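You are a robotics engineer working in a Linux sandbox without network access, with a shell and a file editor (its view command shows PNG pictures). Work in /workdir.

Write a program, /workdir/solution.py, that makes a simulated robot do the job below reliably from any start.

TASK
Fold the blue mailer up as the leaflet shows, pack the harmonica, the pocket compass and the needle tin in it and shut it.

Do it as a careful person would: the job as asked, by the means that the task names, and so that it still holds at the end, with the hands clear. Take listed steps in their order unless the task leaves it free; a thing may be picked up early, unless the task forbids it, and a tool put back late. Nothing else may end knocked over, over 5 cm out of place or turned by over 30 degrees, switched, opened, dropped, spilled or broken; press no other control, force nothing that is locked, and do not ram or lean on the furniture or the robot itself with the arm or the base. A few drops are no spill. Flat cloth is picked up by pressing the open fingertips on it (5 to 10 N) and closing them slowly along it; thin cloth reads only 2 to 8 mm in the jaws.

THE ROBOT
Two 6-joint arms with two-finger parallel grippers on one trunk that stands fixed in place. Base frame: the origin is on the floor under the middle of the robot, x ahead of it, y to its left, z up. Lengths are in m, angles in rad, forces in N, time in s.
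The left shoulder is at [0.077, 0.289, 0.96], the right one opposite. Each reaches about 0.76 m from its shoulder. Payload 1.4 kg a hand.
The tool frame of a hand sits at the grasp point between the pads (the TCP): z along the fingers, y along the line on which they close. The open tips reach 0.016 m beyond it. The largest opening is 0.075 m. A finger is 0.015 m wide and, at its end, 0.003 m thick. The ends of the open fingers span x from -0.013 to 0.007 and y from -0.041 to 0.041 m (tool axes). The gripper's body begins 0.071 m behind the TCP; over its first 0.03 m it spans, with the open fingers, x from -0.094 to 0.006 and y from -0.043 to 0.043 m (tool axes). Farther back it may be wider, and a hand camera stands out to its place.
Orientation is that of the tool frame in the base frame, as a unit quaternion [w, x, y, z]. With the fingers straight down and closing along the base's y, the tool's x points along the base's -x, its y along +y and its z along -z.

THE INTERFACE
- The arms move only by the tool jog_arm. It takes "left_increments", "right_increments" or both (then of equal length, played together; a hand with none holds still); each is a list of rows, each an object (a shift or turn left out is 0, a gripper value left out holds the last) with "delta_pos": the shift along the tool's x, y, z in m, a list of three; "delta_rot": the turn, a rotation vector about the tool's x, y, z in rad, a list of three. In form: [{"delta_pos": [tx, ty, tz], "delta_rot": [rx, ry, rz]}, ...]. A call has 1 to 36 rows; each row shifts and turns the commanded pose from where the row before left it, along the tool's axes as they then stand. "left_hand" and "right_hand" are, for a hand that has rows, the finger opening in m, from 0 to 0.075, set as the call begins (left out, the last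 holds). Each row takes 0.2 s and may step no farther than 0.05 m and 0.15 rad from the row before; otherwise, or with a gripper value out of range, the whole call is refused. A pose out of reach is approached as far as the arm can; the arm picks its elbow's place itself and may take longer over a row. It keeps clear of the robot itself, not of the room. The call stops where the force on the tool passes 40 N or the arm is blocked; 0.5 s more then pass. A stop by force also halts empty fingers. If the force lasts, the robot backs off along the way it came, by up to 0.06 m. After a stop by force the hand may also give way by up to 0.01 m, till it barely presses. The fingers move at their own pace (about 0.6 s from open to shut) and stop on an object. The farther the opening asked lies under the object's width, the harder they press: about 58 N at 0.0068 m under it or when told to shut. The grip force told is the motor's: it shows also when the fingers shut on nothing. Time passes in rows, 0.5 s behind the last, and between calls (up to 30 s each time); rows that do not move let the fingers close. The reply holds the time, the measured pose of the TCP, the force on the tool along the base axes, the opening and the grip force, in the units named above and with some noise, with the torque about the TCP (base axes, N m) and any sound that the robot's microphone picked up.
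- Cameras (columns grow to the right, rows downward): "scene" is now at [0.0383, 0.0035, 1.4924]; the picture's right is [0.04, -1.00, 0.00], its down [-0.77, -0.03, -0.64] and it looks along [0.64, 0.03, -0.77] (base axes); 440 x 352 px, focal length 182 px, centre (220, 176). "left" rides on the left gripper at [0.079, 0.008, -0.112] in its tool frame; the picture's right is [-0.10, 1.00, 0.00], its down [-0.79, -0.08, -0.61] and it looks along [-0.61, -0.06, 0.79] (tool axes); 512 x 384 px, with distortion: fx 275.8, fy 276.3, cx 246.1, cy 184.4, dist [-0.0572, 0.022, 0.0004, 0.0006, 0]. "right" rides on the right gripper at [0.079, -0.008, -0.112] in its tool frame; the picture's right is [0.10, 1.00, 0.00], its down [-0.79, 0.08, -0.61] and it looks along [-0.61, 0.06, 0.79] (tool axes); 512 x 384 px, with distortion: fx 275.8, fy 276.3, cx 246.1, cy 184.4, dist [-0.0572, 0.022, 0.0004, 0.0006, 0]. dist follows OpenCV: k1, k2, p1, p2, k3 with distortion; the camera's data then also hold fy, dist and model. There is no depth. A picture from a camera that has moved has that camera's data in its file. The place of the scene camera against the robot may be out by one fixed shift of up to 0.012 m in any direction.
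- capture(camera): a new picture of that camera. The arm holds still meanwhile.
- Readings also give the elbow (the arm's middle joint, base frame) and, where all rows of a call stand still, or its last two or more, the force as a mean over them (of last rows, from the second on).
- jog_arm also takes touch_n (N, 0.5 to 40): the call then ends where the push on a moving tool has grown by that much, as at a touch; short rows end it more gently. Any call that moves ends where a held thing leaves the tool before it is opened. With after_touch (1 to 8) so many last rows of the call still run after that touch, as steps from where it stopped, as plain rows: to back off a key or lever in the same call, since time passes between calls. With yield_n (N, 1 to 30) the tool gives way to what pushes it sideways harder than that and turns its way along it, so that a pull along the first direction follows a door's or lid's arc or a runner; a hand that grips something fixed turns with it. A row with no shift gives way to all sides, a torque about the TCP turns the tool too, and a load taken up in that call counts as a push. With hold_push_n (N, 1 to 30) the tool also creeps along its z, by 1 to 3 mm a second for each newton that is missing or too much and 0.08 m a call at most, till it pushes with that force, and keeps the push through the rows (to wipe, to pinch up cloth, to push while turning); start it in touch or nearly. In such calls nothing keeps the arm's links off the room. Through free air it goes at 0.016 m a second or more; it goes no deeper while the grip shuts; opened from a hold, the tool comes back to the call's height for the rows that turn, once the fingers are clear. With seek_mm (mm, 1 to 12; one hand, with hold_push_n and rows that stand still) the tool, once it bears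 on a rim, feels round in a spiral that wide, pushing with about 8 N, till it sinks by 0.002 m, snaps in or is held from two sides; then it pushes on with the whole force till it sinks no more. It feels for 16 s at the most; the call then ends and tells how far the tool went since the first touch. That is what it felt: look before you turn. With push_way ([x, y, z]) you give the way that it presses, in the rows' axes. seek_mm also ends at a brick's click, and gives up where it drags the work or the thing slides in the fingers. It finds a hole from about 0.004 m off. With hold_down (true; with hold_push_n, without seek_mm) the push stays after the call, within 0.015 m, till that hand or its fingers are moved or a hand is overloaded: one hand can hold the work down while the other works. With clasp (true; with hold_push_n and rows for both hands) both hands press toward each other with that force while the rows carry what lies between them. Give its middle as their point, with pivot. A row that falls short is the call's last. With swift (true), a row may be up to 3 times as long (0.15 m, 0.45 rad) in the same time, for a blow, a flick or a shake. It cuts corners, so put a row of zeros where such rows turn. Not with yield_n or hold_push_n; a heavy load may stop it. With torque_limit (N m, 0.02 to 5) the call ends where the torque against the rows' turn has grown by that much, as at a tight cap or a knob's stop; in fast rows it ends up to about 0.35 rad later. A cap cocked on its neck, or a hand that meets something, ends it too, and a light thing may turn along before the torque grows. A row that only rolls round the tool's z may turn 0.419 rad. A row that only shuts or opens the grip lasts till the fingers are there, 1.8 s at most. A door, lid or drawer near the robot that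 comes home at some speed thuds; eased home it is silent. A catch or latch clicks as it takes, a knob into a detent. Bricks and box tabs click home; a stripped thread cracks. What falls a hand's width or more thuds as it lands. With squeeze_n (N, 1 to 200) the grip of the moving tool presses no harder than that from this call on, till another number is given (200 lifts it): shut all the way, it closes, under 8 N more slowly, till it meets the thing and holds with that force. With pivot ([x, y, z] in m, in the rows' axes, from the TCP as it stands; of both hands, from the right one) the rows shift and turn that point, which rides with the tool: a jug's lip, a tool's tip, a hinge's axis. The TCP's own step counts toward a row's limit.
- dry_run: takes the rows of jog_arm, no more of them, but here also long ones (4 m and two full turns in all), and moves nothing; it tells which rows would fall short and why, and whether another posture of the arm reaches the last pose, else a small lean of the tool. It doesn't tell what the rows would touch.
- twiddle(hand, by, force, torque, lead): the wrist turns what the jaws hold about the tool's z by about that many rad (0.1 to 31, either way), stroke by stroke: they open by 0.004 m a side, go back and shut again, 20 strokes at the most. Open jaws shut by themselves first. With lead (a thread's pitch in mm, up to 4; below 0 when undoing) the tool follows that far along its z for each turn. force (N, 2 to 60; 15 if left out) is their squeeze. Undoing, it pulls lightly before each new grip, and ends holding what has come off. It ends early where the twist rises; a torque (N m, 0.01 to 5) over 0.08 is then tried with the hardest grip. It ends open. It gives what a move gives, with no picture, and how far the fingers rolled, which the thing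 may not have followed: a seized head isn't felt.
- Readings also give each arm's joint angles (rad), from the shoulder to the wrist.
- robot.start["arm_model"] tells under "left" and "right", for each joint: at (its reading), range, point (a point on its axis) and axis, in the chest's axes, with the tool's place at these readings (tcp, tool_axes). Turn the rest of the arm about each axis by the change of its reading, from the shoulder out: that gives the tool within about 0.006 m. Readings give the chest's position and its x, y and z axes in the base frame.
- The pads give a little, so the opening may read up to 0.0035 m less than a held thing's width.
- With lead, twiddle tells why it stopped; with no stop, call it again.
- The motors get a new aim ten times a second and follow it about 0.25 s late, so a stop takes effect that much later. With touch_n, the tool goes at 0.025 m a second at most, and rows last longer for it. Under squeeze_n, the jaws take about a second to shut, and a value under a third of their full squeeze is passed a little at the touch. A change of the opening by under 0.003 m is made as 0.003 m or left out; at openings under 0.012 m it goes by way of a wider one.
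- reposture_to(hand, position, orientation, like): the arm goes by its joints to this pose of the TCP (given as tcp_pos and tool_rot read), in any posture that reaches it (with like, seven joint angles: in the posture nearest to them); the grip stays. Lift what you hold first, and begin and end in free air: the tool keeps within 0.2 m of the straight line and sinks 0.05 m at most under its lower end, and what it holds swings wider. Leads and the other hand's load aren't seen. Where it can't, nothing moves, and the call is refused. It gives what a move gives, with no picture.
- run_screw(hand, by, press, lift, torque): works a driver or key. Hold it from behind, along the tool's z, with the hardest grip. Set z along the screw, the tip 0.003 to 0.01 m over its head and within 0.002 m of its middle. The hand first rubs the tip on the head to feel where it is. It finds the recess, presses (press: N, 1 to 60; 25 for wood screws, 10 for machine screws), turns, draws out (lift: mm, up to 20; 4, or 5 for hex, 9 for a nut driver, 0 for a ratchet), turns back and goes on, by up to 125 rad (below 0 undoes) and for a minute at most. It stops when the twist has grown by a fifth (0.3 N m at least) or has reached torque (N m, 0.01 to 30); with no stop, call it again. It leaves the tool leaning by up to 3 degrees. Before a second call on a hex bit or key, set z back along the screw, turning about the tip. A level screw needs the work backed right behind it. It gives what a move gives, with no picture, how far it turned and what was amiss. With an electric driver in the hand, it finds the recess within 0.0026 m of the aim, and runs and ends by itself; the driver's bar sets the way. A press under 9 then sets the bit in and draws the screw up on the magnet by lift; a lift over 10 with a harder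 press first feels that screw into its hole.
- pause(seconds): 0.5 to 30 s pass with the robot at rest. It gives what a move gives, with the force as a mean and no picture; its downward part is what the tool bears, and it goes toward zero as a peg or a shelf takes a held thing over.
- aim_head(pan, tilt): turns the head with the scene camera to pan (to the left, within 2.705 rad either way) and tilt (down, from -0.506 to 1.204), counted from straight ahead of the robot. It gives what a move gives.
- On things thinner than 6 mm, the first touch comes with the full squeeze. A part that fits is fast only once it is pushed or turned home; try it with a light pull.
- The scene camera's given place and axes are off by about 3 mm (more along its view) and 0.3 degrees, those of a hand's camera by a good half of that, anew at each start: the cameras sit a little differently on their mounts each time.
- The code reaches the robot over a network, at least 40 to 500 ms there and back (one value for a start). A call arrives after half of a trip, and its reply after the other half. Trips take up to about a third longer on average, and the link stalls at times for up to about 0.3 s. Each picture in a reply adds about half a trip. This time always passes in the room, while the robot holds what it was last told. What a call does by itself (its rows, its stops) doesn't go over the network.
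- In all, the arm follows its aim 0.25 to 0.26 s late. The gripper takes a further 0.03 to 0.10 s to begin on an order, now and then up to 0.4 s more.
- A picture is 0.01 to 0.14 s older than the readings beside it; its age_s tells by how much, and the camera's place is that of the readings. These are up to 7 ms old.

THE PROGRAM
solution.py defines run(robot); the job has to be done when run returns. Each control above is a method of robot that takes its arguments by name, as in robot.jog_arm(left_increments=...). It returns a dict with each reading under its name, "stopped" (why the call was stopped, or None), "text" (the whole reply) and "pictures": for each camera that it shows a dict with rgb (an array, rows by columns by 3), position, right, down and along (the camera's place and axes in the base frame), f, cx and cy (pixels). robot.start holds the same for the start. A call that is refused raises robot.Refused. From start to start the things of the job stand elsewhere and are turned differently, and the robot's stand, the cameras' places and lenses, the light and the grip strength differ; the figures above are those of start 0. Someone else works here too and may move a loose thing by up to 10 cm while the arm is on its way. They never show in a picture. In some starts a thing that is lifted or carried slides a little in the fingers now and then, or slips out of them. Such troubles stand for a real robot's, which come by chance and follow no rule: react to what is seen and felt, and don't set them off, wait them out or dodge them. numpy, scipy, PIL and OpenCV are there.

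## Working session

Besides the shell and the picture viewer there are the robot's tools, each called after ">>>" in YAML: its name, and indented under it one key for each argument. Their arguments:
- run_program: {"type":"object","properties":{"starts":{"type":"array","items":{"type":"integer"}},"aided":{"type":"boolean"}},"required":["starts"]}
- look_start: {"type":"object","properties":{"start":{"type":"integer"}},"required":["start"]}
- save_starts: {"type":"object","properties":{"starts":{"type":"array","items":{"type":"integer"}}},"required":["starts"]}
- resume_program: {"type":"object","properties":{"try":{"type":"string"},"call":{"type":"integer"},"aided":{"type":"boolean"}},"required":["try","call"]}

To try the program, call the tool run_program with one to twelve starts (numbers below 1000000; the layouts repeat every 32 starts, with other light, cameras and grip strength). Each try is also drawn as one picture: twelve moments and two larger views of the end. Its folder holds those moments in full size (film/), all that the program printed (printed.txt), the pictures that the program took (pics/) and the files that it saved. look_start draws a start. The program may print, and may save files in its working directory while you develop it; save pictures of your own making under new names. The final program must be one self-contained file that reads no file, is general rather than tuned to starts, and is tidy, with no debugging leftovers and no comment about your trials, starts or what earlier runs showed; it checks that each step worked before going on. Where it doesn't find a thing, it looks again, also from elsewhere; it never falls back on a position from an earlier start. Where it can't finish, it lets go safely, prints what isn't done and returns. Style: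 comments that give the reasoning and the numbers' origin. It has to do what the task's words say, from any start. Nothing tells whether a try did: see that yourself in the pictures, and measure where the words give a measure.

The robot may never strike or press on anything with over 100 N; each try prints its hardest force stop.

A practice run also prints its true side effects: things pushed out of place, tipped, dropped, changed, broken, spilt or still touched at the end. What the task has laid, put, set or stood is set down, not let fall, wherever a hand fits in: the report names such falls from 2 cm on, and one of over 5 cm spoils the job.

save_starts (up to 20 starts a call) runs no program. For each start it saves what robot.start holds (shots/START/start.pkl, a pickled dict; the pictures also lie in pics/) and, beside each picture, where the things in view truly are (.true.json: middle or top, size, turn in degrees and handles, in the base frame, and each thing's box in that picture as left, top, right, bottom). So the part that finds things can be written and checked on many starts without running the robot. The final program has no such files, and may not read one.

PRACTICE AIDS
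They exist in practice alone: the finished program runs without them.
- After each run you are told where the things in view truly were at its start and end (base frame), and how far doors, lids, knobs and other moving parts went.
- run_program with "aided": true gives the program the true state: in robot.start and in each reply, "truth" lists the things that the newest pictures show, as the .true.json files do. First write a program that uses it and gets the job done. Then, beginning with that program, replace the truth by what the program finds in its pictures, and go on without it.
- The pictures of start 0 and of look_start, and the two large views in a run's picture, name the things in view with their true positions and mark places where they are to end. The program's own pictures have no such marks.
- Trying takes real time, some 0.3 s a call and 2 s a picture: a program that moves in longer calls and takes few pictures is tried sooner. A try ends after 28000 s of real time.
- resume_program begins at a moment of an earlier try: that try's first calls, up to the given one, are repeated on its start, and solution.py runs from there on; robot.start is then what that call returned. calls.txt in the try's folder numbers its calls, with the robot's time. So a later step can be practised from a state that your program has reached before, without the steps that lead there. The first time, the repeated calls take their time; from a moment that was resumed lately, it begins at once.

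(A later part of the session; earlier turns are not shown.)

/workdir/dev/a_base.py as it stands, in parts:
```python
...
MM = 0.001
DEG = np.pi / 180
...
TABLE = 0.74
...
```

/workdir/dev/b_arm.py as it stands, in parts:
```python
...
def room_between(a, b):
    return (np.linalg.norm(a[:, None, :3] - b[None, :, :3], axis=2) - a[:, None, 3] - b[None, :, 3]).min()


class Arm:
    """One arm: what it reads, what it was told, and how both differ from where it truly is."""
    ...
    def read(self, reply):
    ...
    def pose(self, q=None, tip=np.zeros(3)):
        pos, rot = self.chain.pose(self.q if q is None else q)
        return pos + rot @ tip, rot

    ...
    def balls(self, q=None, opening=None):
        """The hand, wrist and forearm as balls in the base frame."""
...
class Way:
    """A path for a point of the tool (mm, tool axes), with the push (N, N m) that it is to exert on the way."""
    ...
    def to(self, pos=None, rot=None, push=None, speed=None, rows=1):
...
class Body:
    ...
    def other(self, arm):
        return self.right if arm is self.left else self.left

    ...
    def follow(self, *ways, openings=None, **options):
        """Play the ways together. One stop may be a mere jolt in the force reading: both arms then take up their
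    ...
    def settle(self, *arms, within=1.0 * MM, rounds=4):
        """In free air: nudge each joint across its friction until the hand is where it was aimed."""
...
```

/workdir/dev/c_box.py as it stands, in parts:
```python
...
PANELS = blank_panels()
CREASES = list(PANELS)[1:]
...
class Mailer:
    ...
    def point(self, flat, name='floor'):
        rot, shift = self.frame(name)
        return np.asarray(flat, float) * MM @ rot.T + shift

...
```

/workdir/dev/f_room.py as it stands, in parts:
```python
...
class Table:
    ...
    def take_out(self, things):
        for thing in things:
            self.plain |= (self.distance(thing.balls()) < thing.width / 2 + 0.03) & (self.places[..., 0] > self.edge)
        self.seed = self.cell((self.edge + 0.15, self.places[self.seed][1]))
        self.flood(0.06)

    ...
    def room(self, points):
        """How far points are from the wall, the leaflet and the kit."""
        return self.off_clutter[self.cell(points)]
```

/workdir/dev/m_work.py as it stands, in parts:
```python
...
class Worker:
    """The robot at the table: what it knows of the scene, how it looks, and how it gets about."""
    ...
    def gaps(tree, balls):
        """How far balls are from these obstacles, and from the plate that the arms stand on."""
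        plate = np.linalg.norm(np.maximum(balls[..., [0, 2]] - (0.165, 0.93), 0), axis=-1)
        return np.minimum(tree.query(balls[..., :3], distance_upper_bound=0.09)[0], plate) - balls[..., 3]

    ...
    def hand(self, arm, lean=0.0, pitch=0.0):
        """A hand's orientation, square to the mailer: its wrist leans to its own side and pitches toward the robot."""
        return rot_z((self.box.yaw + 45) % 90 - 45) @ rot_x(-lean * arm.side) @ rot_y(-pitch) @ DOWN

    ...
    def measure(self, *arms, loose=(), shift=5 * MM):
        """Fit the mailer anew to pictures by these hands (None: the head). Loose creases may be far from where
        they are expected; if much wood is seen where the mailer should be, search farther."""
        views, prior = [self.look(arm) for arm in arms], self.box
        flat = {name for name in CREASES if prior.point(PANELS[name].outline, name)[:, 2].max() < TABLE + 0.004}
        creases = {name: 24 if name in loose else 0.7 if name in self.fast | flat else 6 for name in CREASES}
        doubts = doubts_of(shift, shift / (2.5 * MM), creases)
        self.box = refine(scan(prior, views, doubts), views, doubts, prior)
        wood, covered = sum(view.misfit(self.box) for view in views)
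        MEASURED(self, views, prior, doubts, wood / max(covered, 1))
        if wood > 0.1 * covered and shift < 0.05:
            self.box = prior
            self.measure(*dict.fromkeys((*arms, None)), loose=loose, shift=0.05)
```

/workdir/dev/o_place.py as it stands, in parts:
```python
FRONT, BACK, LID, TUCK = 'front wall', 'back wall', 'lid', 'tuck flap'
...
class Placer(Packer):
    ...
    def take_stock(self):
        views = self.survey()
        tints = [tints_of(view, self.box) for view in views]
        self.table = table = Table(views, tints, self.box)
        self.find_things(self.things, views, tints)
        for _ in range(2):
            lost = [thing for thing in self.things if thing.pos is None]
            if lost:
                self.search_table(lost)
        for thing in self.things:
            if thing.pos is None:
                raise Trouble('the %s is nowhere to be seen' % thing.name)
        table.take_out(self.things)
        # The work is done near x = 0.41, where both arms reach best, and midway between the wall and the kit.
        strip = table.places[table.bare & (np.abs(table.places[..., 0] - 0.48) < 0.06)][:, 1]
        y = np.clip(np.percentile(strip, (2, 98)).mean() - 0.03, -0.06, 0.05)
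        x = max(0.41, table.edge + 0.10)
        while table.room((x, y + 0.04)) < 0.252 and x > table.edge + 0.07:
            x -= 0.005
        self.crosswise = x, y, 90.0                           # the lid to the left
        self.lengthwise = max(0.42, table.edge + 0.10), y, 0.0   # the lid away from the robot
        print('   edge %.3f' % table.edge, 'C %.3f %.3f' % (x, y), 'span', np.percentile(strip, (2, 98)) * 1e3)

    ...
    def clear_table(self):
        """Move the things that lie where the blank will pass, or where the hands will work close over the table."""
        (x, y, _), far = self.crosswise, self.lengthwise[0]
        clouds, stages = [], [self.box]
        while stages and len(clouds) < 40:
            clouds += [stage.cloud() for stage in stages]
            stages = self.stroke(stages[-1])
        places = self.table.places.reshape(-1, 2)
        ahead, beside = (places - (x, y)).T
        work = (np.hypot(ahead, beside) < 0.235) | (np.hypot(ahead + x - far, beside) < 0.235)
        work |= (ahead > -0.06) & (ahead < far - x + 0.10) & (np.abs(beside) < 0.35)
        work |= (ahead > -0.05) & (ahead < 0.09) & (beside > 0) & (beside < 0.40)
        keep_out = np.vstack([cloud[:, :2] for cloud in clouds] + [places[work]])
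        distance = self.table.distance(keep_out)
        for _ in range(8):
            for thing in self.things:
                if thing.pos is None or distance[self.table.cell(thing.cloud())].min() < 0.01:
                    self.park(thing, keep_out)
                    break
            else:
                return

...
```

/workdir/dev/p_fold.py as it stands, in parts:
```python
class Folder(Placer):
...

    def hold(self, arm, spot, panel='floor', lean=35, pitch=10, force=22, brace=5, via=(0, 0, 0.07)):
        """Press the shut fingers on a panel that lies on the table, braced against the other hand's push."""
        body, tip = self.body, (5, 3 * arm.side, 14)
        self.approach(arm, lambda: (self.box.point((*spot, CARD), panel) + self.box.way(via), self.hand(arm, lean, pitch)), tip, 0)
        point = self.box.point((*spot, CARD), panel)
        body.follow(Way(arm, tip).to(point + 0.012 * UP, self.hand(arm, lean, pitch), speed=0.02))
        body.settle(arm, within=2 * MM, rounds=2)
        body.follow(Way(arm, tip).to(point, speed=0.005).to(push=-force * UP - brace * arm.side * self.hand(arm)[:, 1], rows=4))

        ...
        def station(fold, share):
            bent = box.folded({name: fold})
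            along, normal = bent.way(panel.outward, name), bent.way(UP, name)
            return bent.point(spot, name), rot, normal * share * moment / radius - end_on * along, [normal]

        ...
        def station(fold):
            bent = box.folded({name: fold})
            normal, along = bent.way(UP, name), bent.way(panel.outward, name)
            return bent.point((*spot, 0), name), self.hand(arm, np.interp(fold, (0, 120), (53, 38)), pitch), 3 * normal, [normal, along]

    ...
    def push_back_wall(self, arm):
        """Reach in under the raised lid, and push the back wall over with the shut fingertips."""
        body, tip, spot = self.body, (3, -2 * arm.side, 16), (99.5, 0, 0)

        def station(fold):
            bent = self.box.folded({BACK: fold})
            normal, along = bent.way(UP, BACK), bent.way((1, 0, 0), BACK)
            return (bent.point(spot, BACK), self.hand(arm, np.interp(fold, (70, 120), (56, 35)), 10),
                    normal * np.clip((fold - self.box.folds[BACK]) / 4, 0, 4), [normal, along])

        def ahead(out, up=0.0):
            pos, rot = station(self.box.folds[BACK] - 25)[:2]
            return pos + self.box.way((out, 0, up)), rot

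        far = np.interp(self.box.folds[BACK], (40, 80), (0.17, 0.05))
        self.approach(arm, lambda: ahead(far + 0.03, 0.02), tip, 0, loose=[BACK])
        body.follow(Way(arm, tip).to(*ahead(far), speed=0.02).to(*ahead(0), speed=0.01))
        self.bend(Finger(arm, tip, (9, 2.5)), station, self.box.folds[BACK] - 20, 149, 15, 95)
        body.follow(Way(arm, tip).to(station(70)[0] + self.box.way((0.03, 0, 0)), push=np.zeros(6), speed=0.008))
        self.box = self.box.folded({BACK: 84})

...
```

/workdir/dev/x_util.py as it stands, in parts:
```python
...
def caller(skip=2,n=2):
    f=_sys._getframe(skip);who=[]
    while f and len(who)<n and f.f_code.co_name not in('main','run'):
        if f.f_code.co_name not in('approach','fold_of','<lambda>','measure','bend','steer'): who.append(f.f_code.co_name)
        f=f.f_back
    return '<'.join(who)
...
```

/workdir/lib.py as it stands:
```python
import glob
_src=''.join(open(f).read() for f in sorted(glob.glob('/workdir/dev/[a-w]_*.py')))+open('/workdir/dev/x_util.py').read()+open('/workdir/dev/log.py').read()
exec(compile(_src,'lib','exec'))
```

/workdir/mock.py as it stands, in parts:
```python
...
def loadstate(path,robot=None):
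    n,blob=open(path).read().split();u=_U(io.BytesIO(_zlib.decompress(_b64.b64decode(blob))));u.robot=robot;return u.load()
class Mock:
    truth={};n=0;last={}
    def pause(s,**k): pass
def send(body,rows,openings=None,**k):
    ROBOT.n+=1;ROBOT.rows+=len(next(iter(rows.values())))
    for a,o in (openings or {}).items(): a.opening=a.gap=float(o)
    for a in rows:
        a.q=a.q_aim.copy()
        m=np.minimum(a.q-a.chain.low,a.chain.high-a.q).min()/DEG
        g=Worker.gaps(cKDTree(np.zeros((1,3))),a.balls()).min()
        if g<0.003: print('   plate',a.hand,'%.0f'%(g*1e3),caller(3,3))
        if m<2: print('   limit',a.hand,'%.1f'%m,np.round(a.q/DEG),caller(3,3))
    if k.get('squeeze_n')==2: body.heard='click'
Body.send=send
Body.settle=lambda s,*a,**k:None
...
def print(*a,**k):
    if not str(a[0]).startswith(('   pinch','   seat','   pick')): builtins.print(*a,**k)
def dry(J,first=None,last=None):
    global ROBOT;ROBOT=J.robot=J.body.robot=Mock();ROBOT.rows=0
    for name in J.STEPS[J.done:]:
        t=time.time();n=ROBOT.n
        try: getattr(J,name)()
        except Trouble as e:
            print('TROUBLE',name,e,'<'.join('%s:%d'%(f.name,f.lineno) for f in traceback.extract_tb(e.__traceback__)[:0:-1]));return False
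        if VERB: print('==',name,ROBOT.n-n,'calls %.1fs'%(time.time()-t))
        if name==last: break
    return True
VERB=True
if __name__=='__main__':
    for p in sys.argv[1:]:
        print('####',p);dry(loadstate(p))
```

```bash
cd /workdir; python3 - <<'EOF'
s=open('dev/m_work.py').read()
s=s.replace("(0.165, 0.93)","(0.153, 0.93)")
s=s.replace('''        flat = {name for name in CREASES if prior.point(PANELS[name].outline, name)[:, 2].max() < TABLE + 0.004}
        creases = {name: 24 if name in loose else 0.7 if name in self.fast | flat else 6 for name in CREASES}
''','''        flat = {name for name in CREASES if prior.point(PANELS[name].outline, name)[:, 2].max() < TABLE + 0.001}
        creases = {name: 24 if name in loose else 0 if name in self.fast | flat else 6 if prior.folds[name] > 10 else 3 for name in CREASES}
''')
open('dev/m_work.py','w').write(s)
s=open('dev/o_place.py').read()
s=s.replace('''        x = max(0.41, table.edge + 0.10)
        while table.room((x, y + 0.04)) < 0.252 and x > table.edge + 0.07:
            x -= 0.005
        self.crosswise = x, y, 90.0                           # the lid to the left
''','''        x = max(0.42, table.edge + 0.10)
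        while table.room((x, min(y, 0) + 0.04)) < 0.252 and x > table.edge + 0.07:
            x -= 0.005
        self.crosswise = x, min(y, 0), 90.0                      # the lid to the left
''')
s=s.replace('''        (x, y, _), far = self.crosswise, self.lengthwise[0]
''','')
s=s.replace('''        ahead, beside = (places - (x, y)).T
        work = (np.hypot(ahead, beside) < 0.235) | (np.hypot(ahead + x - far, beside) < 0.235)
        work |= (ahead > -0.06) & (ahead < far - x + 0.10) & (np.abs(beside) < 0.35)
        work |= (ahead > -0.05) & (ahead < 0.09) & (beside > 0) & (beside < 0.40)
''','''        work = np.zeros(len(places), bool)
        for (x, y, _), right, left in ((self.crosswise, -0.3, 0.4), (self.lengthwise, -0.35, 0.35)):
            ahead, beside = (places - (x, y)).T
            work |= (np.hypot(ahead, beside) < 0.235) | ((ahead > -0.06) & (ahead < 0.10) & (beside > right) & (beside < left))
''')
open('dev/o_place.py','w').write(s)
s=open('dev/p_fold.py').read()
s=s.replace("pitch=10, force=22, brace=5","pitch=10, force=21, brace=5")
s=s.replace('''            pos, rot = station(self.box.folds[BACK] - 25)[:2]''','''            pos, rot = station(max(17, self.box.folds[BACK] - 25))[:2]''')
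s=s.replace('''        body.follow(Way(arm, tip).to(*ahead(far), speed=0.02).to(*ahead(0), speed=0.01))
''','''        body.follow(Way(arm, tip).to(*ahead(far, 0.008), speed=0.012))
        body.settle(arm, within=2 * MM, rounds=2)
        body.follow(Way(arm, tip).to(*ahead(0), speed=0.008))
''')
s=s.replace("station, self.box.folds[BACK] - 20, 149","station, max(20, self.box.folds[BACK] - 20), 148")
open('dev/p_fold.py','w').write(s)
s=open('mock.py').read()
a=s.index("def send(");b=s.index("Body.send=send")
s=s[:a]+'''STAT={}
def worst(kind,v):
    k=(kind,caller(4,2));STAT[k]=min(STAT.get(k,9e9),v)
_row=Arm.row
def row(a):
    r=_row(a);J=ROBOT.job
    worst('limit '+a.hand[0],np.minimum(a.q_aim-a.chain.low,a.chain.high-a.q_aim).min()/DEG)
    b=a.balls(a.q_told);worst('plate '+a.hand[0],Worker.gaps(NONE,b).min()*1e3)
    o=J.body.other(a);worst('hands told',room_between(b,o.balls(o.q_told))*1e3)
    b=a.balls();worst('hands',room_between(b,o.balls())*1e3)
    if ROBOT.tree is None: ROBOT.tree=cKDTree(J.table.cloud)
    worst('room '+a.hand[0],(ROBOT.tree.query(b[:,:3])[0]-b[:,3]).min()*1e3)
    worst('lag '+a.hand[0],-np.linalg.norm(a.pose(a.q_told)[0]-a.pose(a.q_aim)[0])*1e3)
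    return r
Arm.row=row;NONE=cKDTree(np.zeros((1,3)))
LIM={'limit':3,'plate':4,'hands':14,'room':12,'lag':-155}
def report():
    for (kind,who),v in STAT.items():
        if v<LIM[kind.split()[0]]: print('     !',kind,'%.0f'%v,who)
    STAT.clear()
def send(body,rows,openings=None,**k):
    ROBOT.n+=1;ROBOT.rows+=len(next(iter(rows.values())))
    for a,o in (openings or {}).items(): a.opening=a.gap=float(o)
    for a in rows: a.q=a.q_aim.copy()
    if k.get('squeeze_n')==2: body.heard='click'
'''+s[b:]
s=s.replace("truth={};n=0;last={}","truth={};n=0;last={};rows=0;tree=None")
s=s.replace("ROBOT.rows=0\n    for name","ROBOT.job=J\n    for name")
s=s.replace("        if VERB:","        report()\n        if VERB:").replace("VERB=True","VERB=False")
s=s.replace("            print('TROUBLE'","            report();print('TROUBLE'")
s=s.replace("print('####',p);dry(loadstate(p))","print('####',p);J=loadstate(p);J.choose_places() if J.done==1 else 0;dry(J)")
s=s.replace("('   pinch','   seat','   pick')","('   pinch','   seat','   pick','   park','   !!')")
open('mock.py','w').write(s)
s=open('dev/o_place.py').read()
s=s.replace('''        table.take_out(self.things)
        # The work is done near x = 0.41, where both arms reach best, and midway between the wall and the kit.
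''','''        table.take_out(self.things)
        self.choose_places()

    def choose_places(self):
        """The work is done near x = 0.42, where both arms reach best, and midway between the wall and the kit."""
        table = self.table
''')
open('dev/o_place.py','w').write(s)
s=open('dev/x_util.py').read()
s=s.replace("('approach','fold_of','<lambda>','measure','bend','steer')","('approach','fold_of','<lambda>','measure','bend','steer','follow','rest','steps','dry','step','row')")
open('dev/x_util.py','w').write(s)
EOF
python3 mock.py runs/06[02]*/state_take_stock.txt
```

```text
#### runs/060_start24/state_take_stock.txt
   edge 0.285 C 0.420 -0.030 span [-520.  520.]
     ! plate l -13 travel<hold
     ! plate l -8 hold<fold_front
     ! limit r 3 travel<pick
     ! limit r 3 travel<pack
#### runs/062_start0/state_take_stock.txt
   edge 0.285 C 0.420 -0.030 span [-520.  520.]
     ! plate l -13 travel<hold
     ! plate l -6 hold<fold_front
     ! limit r 3 travel<pack
#### runs/062_start13/state_take_stock.txt
   edge 0.290 C 0.420 0.050 span [-425.  610.]
     ! plate l -14 travel<hold
     ! plate l -6 hold<fold_front
TROUBLE pack_all the right hand cannot reach [0.4 0.1 0.9] (37 mm) posture:232<travel:1047<pack:1374<pack_all:1873
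#### runs/062_start2/state_take_stock.txt
   edge 0.240 C 0.420 0.020 span [-475.  575.]lib:1421: RuntimeWarning: divide by zero encountered in scalar divide
lib:1423: RuntimeWarning: invalid value encountered in scalar multiply
lib:1423: RuntimeWarning: invalid value encountered in multiply
lib:956: RuntimeWarning: invalid value encountered in cast
Traceback (most recent call last):
  File "/workdir/mock.py", line 64, in <module>
    print('####',p);J=loadstate(p);J.choose_places() if J.done==1 else 0;dry(J)
                                                                         ~~~^^^
  File "/workdir/mock.py", line 54, in dry
    try: getattr(J,name)()
         ~~~~~~~~~~~~~~~^^
  File "lib", line 1486, in place_blank
  File "lib", line 1461, in slide
  File "lib", line 1064, in travel
  File "lib", line 1051, in judge
  File "lib", line 246, in between
ValueError: cannot convert float NaN to integer
```

```bash
cd /workdir; ls; wc -l dev/*.py; cat mk.sh; ls runs | tail -20
```

```text
__pycache__
cal1.py
cal2.py
cal3.py
cal4.py
dev
flat1.py
flat2.py
fm.sh
geo.py
it1.py
it2.py
it3.py
kin.py
kp.py
last.sh
lib.py
look58.py
mk.sh
mock.py
mont.py
off.py
old
p1.py
p2.py
p3.py
p4.py
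p5.py
pics
plan.py
reach.py
rect.py
room.py
runs
shots
solution.py
start0
t1.py
t2.py
tab.py
top.py
v
   133 dev/a_base.py
   271 dev/b_arm.py
   116 dev/c_box.py
   330 dev/d_see.py
     2 dev/e1.py
   140 dev/f_room.py
    73 dev/log.py
   192 dev/m_work.py
   195 dev/n_pack.py
   110 dev/o_place.py
   286 dev/p_fold.py
   176 dev/q_job.py
    82 dev/x_util.py
  2106 total
#!/bin/bash
# usage: mk.sh experiment [state file]
cd /workdir; (cat dev/[a-w]_*.py dev/x_util.py dev/$1.py; echo "RESUME = '$(cat ${2:-/dev/null})'"; cat dev/log.py) > solution.py; python3 -m py_compile solution.py; [ -n "$2" ] && echo "resume $(dirname $2) call $(cut -d' ' -f1 $2)"
051_start24
052_start24
053_start24
054_start24
055_start24
056_start24
057_start24
058_start13
058_start16
058_start2
058_start21
058_start23
058_start25
059_start24
060_start24
061_start24
062_start0
062_start13
062_start2
062_start22
```

```bash
cd /workdir; cat dev/a_base.py dev/b_arm.py
```

```text
import copy
import functools
import re

import numpy as np
import cv2
from scipy.ndimage import map_coordinates
from scipy.spatial import cKDTree
from scipy.spatial.transform import Rotation

MM = 0.001
DEG = np.pi / 180
UP = np.array([0.0, 0.0, 1.0])
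DOWN = np.diag([-1.0, 1.0, -1.0])   # fingers down, the hand's camera toward the robot
TABLE = 0.74


class Trouble(Exception):
    """A step has failed in a way that the program can't mend."""


def turn(axis, angle):
    """Rotation matrix about a unit axis (Rodrigues)."""
    x, y, z = axis
    k = np.array([[0, -z, y], [z, 0, -x], [-y, x, 0]])
    return np.eye(3) + np.sin(angle) * k + (1 - np.cos(angle)) * k @ k


def rot_x(deg):
    return turn((1, 0, 0), deg * DEG)


def rot_y(deg):
    return turn((0, 1, 0), deg * DEG)


def rot_z(deg):
    return turn((0, 0, 1), deg * DEG)


def rot_of(vec):
    angle = np.linalg.norm(vec)
    return turn(vec / angle, angle) if angle > 1e-12 else np.eye(3)


def vec_of(rot):
    if np.trace(rot) > 2.9999:
        return np.array([rot[2, 1] - rot[1, 2], rot[0, 2] - rot[2, 0], rot[1, 0] - rot[0, 1]]) / 2
    return cv2.Rodrigues(np.ascontiguousarray(rot))[0].ravel()


def rot_of_quat(q):
    return Rotation.from_quat([q[1], q[2], q[3], q[0]]).as_matrix()


def unit(v):
    v = np.asarray(v, float)
    return v / np.linalg.norm(v, axis=-1, keepdims=True)


def six(v):
    return np.r_[v, np.zeros(6 - len(v))]


def wrap(deg):
    return (deg + 180) % 360 - 180


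def cross(a, b):
    return a[..., [1, 2, 0]] * b[..., [2, 0, 1]] - a[..., [2, 0, 1]] * b[..., [1, 2, 0]]


class Chain:
    """Kinematics of one arm from robot.start['arm_model']."""
    MOVING = [0, 1, 3, 4, 5, 6]   # the third of the seven listed joints has no range

    def __init__(self, start, hand):
        model = start['arm_model'][hand]
        chest = np.array(start['chest position'])
        self.at = np.array(model['at'])[self.MOVING]
        self.low, self.high = np.array(model['range'])[self.MOVING].T
        self.point = np.array(model['point'])[self.MOVING] + chest
        self.axis = unit(np.array(model['axis'])[self.MOVING])
        self.tcp = np.array(model['tcp']) + chest
        self.rot = Rotation.from_matrix(np.array(model['tool_axes']).T).as_matrix()

    def corrected(self, error):
        """The same arm with its joints' zeros off by error[:6], its foot shifted by error[6:9] and tilted by the rest."""
        twin, tilt, foot = copy.copy(self), rot_of(error[9:]), self.point[0]
        twin.at = self.at - error[:6]
        twin.point, twin.tcp = ((p - foot) @ tilt.T + foot + error[6:9] for p in (self.point, self.tcp))
        twin.axis, twin.rot = self.axis @ tilt.T, tilt @ self.rot
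        return twin

    def links(self, q):
        rot, shift, points, axes = np.eye(3), np.zeros(3), [], []
        for point, axis, angle in zip(self.point, self.axis, q - self.at):
            points.append(rot @ point + shift)
            axes.append(rot @ axis)
            step = turn(axis, angle)
            shift = shift + rot @ (point - step @ point)
            rot = rot @ step
        return rot @ self.tcp + shift, rot @ self.rot, np.array(points), np.array(axes)

    def pose(self, q):
        return self.links(q)[:2]

    def jacobian(self, q, tip=np.zeros(3)):
        """How a point of the tool shifts, and the tool turns, with each joint."""
        pos, rot, points, axes = self.links(q)
        return np.vstack([cross(axes, pos + rot @ tip - points).T, axes.T])

    def solve(self, pos, rot, q, margin=0.0, rounds=30):
        """Joint angles for a pose, from q on, and the miss in m (a turn counts 0.2 m a rad)."""
        for _ in range(rounds):
            p, r, points, axes = self.links(q)
            miss = np.r_[pos - p, 0.2 * vec_of(rot @ r.T)]
            if np.linalg.norm(miss) < 5e-5:
                break
            jac = np.vstack([cross(axes, p - points).T, 0.2 * axes.T])
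            step = np.linalg.solve(jac.T @ jac + 5e-5 * np.eye(6), jac.T @ miss)
            step *= min(1.0, 0.5 / np.abs(step).max())
            q = np.clip(q + step, self.low + margin, self.high - margin)
        return q, np.linalg.norm(miss)

    def posture(self, pos, rot, margin=0.0):
        """As solve, but from scratch: elbow up, the arm turned toward where the wrist has to be."""
        wrist = pos + rot @ np.array([-0.044, 0.0, -0.166]) - self.point[0]
        q = np.array([np.arctan2(wrist[1], wrist[0]) * self.axis[0, 2], 0.6, 1.7, 0.7, np.pi / 2, 0.0])
        _, r, _, axes = self.links(q)
        spin = vec_of(rot @ r.T)
        q[5] = np.clip(spin @ axes[5], self.low[5], self.high[5])
        return self.solve(pos, rot, q, margin)


@functools.lru_cache(64)
def hand_balls(opening, side):
    """The hand as balls (x, y, z, radius in m, tool axes): fingers, slide, motors, camera on its rod."""
    balls = []
    for y in (-1, 1):
        for x, z, r in ((1, 11, 3), (-2, 2, 5), (-12, -6, 4), (-2, -12, 7), (-24, -17, 6), (-4, -28, 9), (-20, -32, 9),
                        (-38, -33, 8), (-5, -48, 11), (-28, -50, 11), (-50, -50, 11), (-70, -54, 11), (-85, -58, 10)):
            balls.append((x, y * (opening / MM / 2 + r * 0.9), z, r))
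        balls.append((-4, y * (opening / MM / 2 + 19), -59, 9))
        balls += [(x, 32 * y, -76, 15) for x in (-16, -44, -72)]
    balls += [(-12, 0, -76, 16), (-76, 0, -76, 16)] + [(-44, 0, z, 32) for z in (-95, -125, -155, -185)]
    balls += [(x, 6 * side, -122, 8) for x in (0, 20, 40, 60)] + [(89, 9 * side, -125, 23)]
    return np.array(balls) * MM


def room_between(a, b):
    return (np.linalg.norm(a[:, None, :3] - b[None, :, :3], axis=2) - a[:, None, 3] - b[None, :, 3]).min()


class Arm:
    """One arm: what it reads, what it was told, and how both differ from where it truly is."""
    STIFFNESS = np.array([80.0, 80.0, 80.0, 10.0, 10.0, 10.0])      # N m / rad
    FRICTION = np.array([0.25, 1.25, 0.7, 0.6, 0.6, 0.55]) * DEG
    load = np.zeros((0, 4))   # what the hand carries, as balls
    PLAY = np.array([0.13, 0.05, 0.0, 0.02, 0.05, 0.08]) * DEG

    def __init__(self, start, hand):
        self.hand = hand
        self.side = 1 if hand == 'left' else -1
        self.nominal = Chain(start, hand)
        self.correct(np.zeros(12))
        self.q_told = np.array(start[hand + '_joint angles'])[Chain.MOVING]
        self.read(start)
        self.band = np.array([-self.FRICTION, self.FRICTION])
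        self.opening = self.gap
        self.anchor()
        self.relax()

    def correct(self, error):
        self.error, self.chain = error, self.nominal.corrected(error)

    def angles(self, pos, rot, near):
        """The links' angles from a pose as read: each trails its motor by the gear's play."""
        q = self.nominal.solve(pos, rot, near, rounds=4)[0]
        return q - self.PLAY * np.tanh((self.q_told - q) / (0.1 * DEG))

    def read(self, reply):
        q = np.array(reply[self.hand + '_joint angles'])[Chain.MOVING]
        self.read_pos = np.array(reply[self.hand + '_tcp_pos'])
        self.read_rot = rot_of_quat(reply[self.hand + '_tool_rot'])
        self.q = self.angles(self.read_pos, self.read_rot, q)
        self.gap = reply[self.hand + '_finger_gap']
        self.force = np.array(reply[self.hand + '_ft_force'])
        self.grip = reply[self.hand + '_gripper_force']

    def anchor(self):
        """At the start and after a stop, the commanded pose is the measured one."""
        self.told = self.read_pos.copy(), self.read_rot.copy()
        self.q_told = self.q.copy()

    def relax(self):
        """Aim at where the arm is, and push no more."""
        self.q_aim = self.q.copy()
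        self.lead = np.zeros(6)
        self.push = np.zeros(6)
        self.tip = np.zeros(3)

    def pose(self, q=None, tip=np.zeros(3)):
        pos, rot = self.chain.pose(self.q if q is None else q)
        return pos + rot @ tip, rot

    def lag(self):
        """Shift and turn that would take the working point from where it is to where it is aimed."""
        (pos, rot), (aim_pos, aim_rot) = self.pose(tip=self.tip), self.pose(self.q_aim, self.tip)
        return np.r_[aim_pos - pos, vec_of(aim_rot @ rot.T)]

    def lacking(self, *ways):
        """The further push along these ways (unit shifts or turns) that would make up the lag along them."""
        ways = np.array([np.r_[way, np.zeros(6 - len(way))] for way in ways])
        jac = ways @ self.chain.jacobian(self.q, self.tip)
        return np.linalg.solve(jac / self.STIFFNESS @ jac.T, ways @ self.lag())

    def balls(self, q=None, opening=None):
        """The hand, wrist and forearm as balls in the base frame."""
        pos, rot, points, _ = self.chain.links(self.q_aim if q is None else q)
        hand = np.vstack([hand_balls(self.opening if opening is None else opening, self.side), self.load])
        hand[:, :3] = hand[:, :3] @ rot.T + pos
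        links = [np.r_[points[4], 0.036], np.r_[points[3], 0.042]]
        links += [np.r_[points[3] + s * (points[2] - points[3]), 0.045] for s in (0.25, 0.5)]
        return np.vstack([hand, links])

    def posture(self, pos, rot, tip=np.zeros(3), near=None):
        """Joint readings that put a point of the tool at a true pose."""
        tcp = pos - rot @ tip
        q, miss = self.chain.posture(tcp, rot) if near is None else self.chain.solve(tcp, rot, near)
        if miss > 2 * MM:
            raise Trouble('the %s hand cannot reach %s (%.0f mm)' % (self.hand, np.round(pos, 3), miss / MM))
        return q

    def reaches(self, pos, rot, tip=(0, 0, 0)):
        """The posture for a pose in a list, or an empty list where it is out of reach or within 3 degrees of a limit."""
        q, miss = self.chain.posture(pos - rot @ np.array(tip) * MM, rot, margin=3 * DEG)
        return [q] if miss < MM else []

    def between(self, postures):
        """Postures from one to the next, a row apart (well under a row's 0.05 m and 0.15 rad)."""
        path = []
        for a, b in zip(postures, postures[1:]):
            speeds = np.array([self.chain.jacobian(a + s * (b - a)) @ (b - a) for s in (0, 0.5, 1)])
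            rows = max(np.linalg.norm(speeds[:, :3], axis=1).max() / 0.03, np.linalg.norm(speeds[:, 3:], axis=1).max() / 0.11)
            path += list(np.linspace(a, b, int(rows) + 2)[1:])
        return path

    def learn(self, before):
        """A joint that has just slid in free air rests at the edge of its friction: note how far that lags."""
        moved, lag = self.q - before, self.wanted() - self.q
        for j in np.nonzero(np.abs(moved) > 0.12 * DEG)[0]:
            self.band[int(moved[j] > 0), j] = lag[j]
        half = np.clip((self.band[1] - self.band[0]) / 2, 0.5 * self.FRICTION, 2 * self.FRICTION)
        self.band = self.band.mean(0) + np.array([-half, half])

    def wanted(self):
        torque = self.chain.jacobian(self.q_aim, self.tip).T @ self.push
        return np.clip(self.q_aim + self.lead + torque / self.STIFFNESS, self.chain.low + 0.01, self.chain.high - 0.01)

    def row(self):
        self.q_told = self.wanted()
        pos, rot = self.nominal.pose(self.q_told)
        old_pos, old_rot = self.told
        shift, spin = old_rot.T @ (pos - old_pos), vec_of(old_rot.T @ rot)
        part = min(1.0, 0.049 / max(np.linalg.norm(shift), 1e-9), 0.148 / max(np.linalg.norm(spin), 1e-9))
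        shift, spin = shift * part, spin * part
        self.told = old_pos + old_rot @ shift, old_rot @ rot_of(spin)
        return {'delta_pos': shift.tolist(), 'delta_rot': spin.tolist()}

    def step(self, q, push, tip):
        self.lead = np.clip(self.lead + 6 * (q - self.q_aim), *self.band)
        self.q_aim, self.push, self.tip = q, push, tip
        return self.row()


class Way:
    """A path for a point of the tool (mm, tool axes), with the push (N, N m) that it is to exert on the way."""

    def __init__(self, arm, tip=(0, 0, 0), speed=0.03):
        self.arm, self.speed = arm, speed
        self.tip = np.array(tip) * MM
        self.q, self.push = arm.q_aim, arm.push
        self.pos, self.rot = arm.pose(self.q, self.tip)
        self.steps = []

    def to(self, pos=None, rot=None, push=None, speed=None, rows=1):
        pos = self.pos if pos is None else np.asarray(pos, float)
        rot = self.rot if rot is None else rot
        push = self.push if push is None else np.r_[push, np.zeros(6 - len(push))]
        speed = speed or self.speed
        spin = vec_of(self.rot.T @ rot)
        n = int(np.ceil(max(rows, np.linalg.norm(pos - self.pos) / speed, np.linalg.norm(spin) / min(0.11, 10 * speed))))
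        for s in np.arange(1, n + 1) / n:
            self.q = self.arm.posture(self.pos + s * (pos - self.pos), self.rot @ rot_of(s * spin), self.tip, self.q)
            self.steps.append((self.q, self.push + s * (push - self.push), self.tip))
        self.pos, self.rot, self.push = pos, rot, push
        return self

    def stay(self, rows):
        self.steps += [(self.q, self.push, self.tip)] * rows
        return self

    def by(self, shift, **more):
        return self.to(self.pos + shift, **more)

    def swing(self, pos, rot):
        return self.through([self.arm.posture(pos, rot, self.tip)])

    def through(self, postures):
        """Through free air by the joints, which can't run into a joint's limit on the way."""
        self.push = np.zeros(6)
        self.steps += [(q, self.push, self.tip) for q in self.arm.between([self.q, *postures])]
        self.q = postures[-1]
        self.pos, self.rot = self.arm.pose(self.q, self.tip)
        return self


class Body:
    def __init__(self, robot):
        self.robot = robot
        self.left, self.right = self.arms = Arm(robot.start, 'left'), Arm(robot.start, 'right')
        self.heard = ''

    def other(self, arm):
        return self.right if arm is self.left else self.left

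    def send(self, rows, openings=None, **options):
        args = {arm.hand + '_increments': r for arm, r in rows.items()}
        for arm, opening in (openings or {}).items():
            args[arm.hand + '_hand'] = arm.opening = float(opening)
        reply = self.reply = self.robot.jog_arm(**args, **options)
        for arm in self.arms:
            arm.read(reply)
        self.heard += ' '.join(re.findall(r'heard: .*', reply['text']))
        for line in reply['text'].split('\n'):
            if not line.startswith(('t:', 'left_', 'right_', 'chest', 'head', 'left joints', 'right joints', 'stops so far')):
                print('   >>', reply['t'], line)
        for arm in rows:
            off = np.linalg.norm(arm.told[0] - arm.read_pos) / MM, np.linalg.norm(vec_of(arm.told[1].T @ arm.read_rot)) / DEG
            if off[0] > 150 or off[1] > 22:
                print('   .. %s ahead %.0f mm %.0f deg' % (arm.hand, *off), np.round((arm.q_told - arm.q) / DEG))
        if 'out of reach' in reply['text']:
            raise Trouble('a row fell short')
        if reply['stopped']:
            for arm in self.arms:
                arm.anchor()
        return reply['stopped']

    def follow(self, *ways, openings=None, **options):
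        """Play the ways together. One stop may be a mere jolt in the force reading: both arms then take up their
        aims again. A second one means that something is in the way."""
        count, first, jolts = max(len(way.steps) for way in ways), 0, 0
        while first < count:
            rows, least = {way.arm: [] for way in ways}, 1.0
            for i in range(first, min(first + 36, count)):
                for way in ways:
                    rows[way.arm].append(way.arm.step(*way.steps[min(i, len(way.steps) - 1)]))
                least = min(least, room_between(self.left.balls(), self.right.balls()))
            if least < 0.015:
                print('   !! hands near: %.0f mm' % (least / MM))
            if least < 0:
                raise Trouble('the hands would meet')
            stopped = self.send(rows, openings, **options)
            if not stopped:
                first, openings = first + 36, None
                continue
            jolts += 1
            if jolts > 1:
                for arm in self.arms:
                    arm.relax()
                raise Trouble(stopped)
            row = re.search(r'row (\d+)', stopped)
            first = min(count - 1, first + max(0, int(row.group(1)) - 2 if row else 0))
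            for way in ways:
                way.arm.q_aim, way.arm.push, way.arm.tip = way.steps[min(first, len(way.steps) - 1)]
            self.send({arm: [arm.row() for _ in range(5)] for arm in self.arms})

    def rest(self, *arms, rows=1, opening=None, **options):
        ways = [Way(arm, arm.tip / MM).stay(rows) for arm in arms]
        self.follow(*ways, openings=None if opening is None else dict.fromkeys(arms, opening), **options)

    def settle(self, *arms, within=1.0 * MM, rounds=4):
        """In free air: nudge each joint across its friction until the hand is where it was aimed."""
        self.rest(*arms)
        for _ in range(rounds):
            before = {}
            for arm in arms:
                lag = arm.lag()
                if np.linalg.norm(lag[:3]) < within and np.linalg.norm(lag[3:]) < 1.2 * DEG:
                    continue
                miss, behind = arm.q_aim - arm.q, arm.wanted() - arm.q
                lever = np.linalg.norm(arm.chain.jacobian(arm.q, arm.tip)[:3], axis=0) + 0.03
                for j in np.nonzero(np.abs(miss) * lever > 0.4 * within)[0]:
                    way = int(miss[j] > 0)
                    if (behind[j] - arm.band[way, j]) * miss[j] > 0:
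                        arm.band[way, j] = behind[j]
                    arm.lead[j] = arm.band[way, j]
                before[arm] = arm.q
            if not before:
                break
            self.rest(*before, rows=2)
            for arm, q in before.items():
                arm.learn(q)
```

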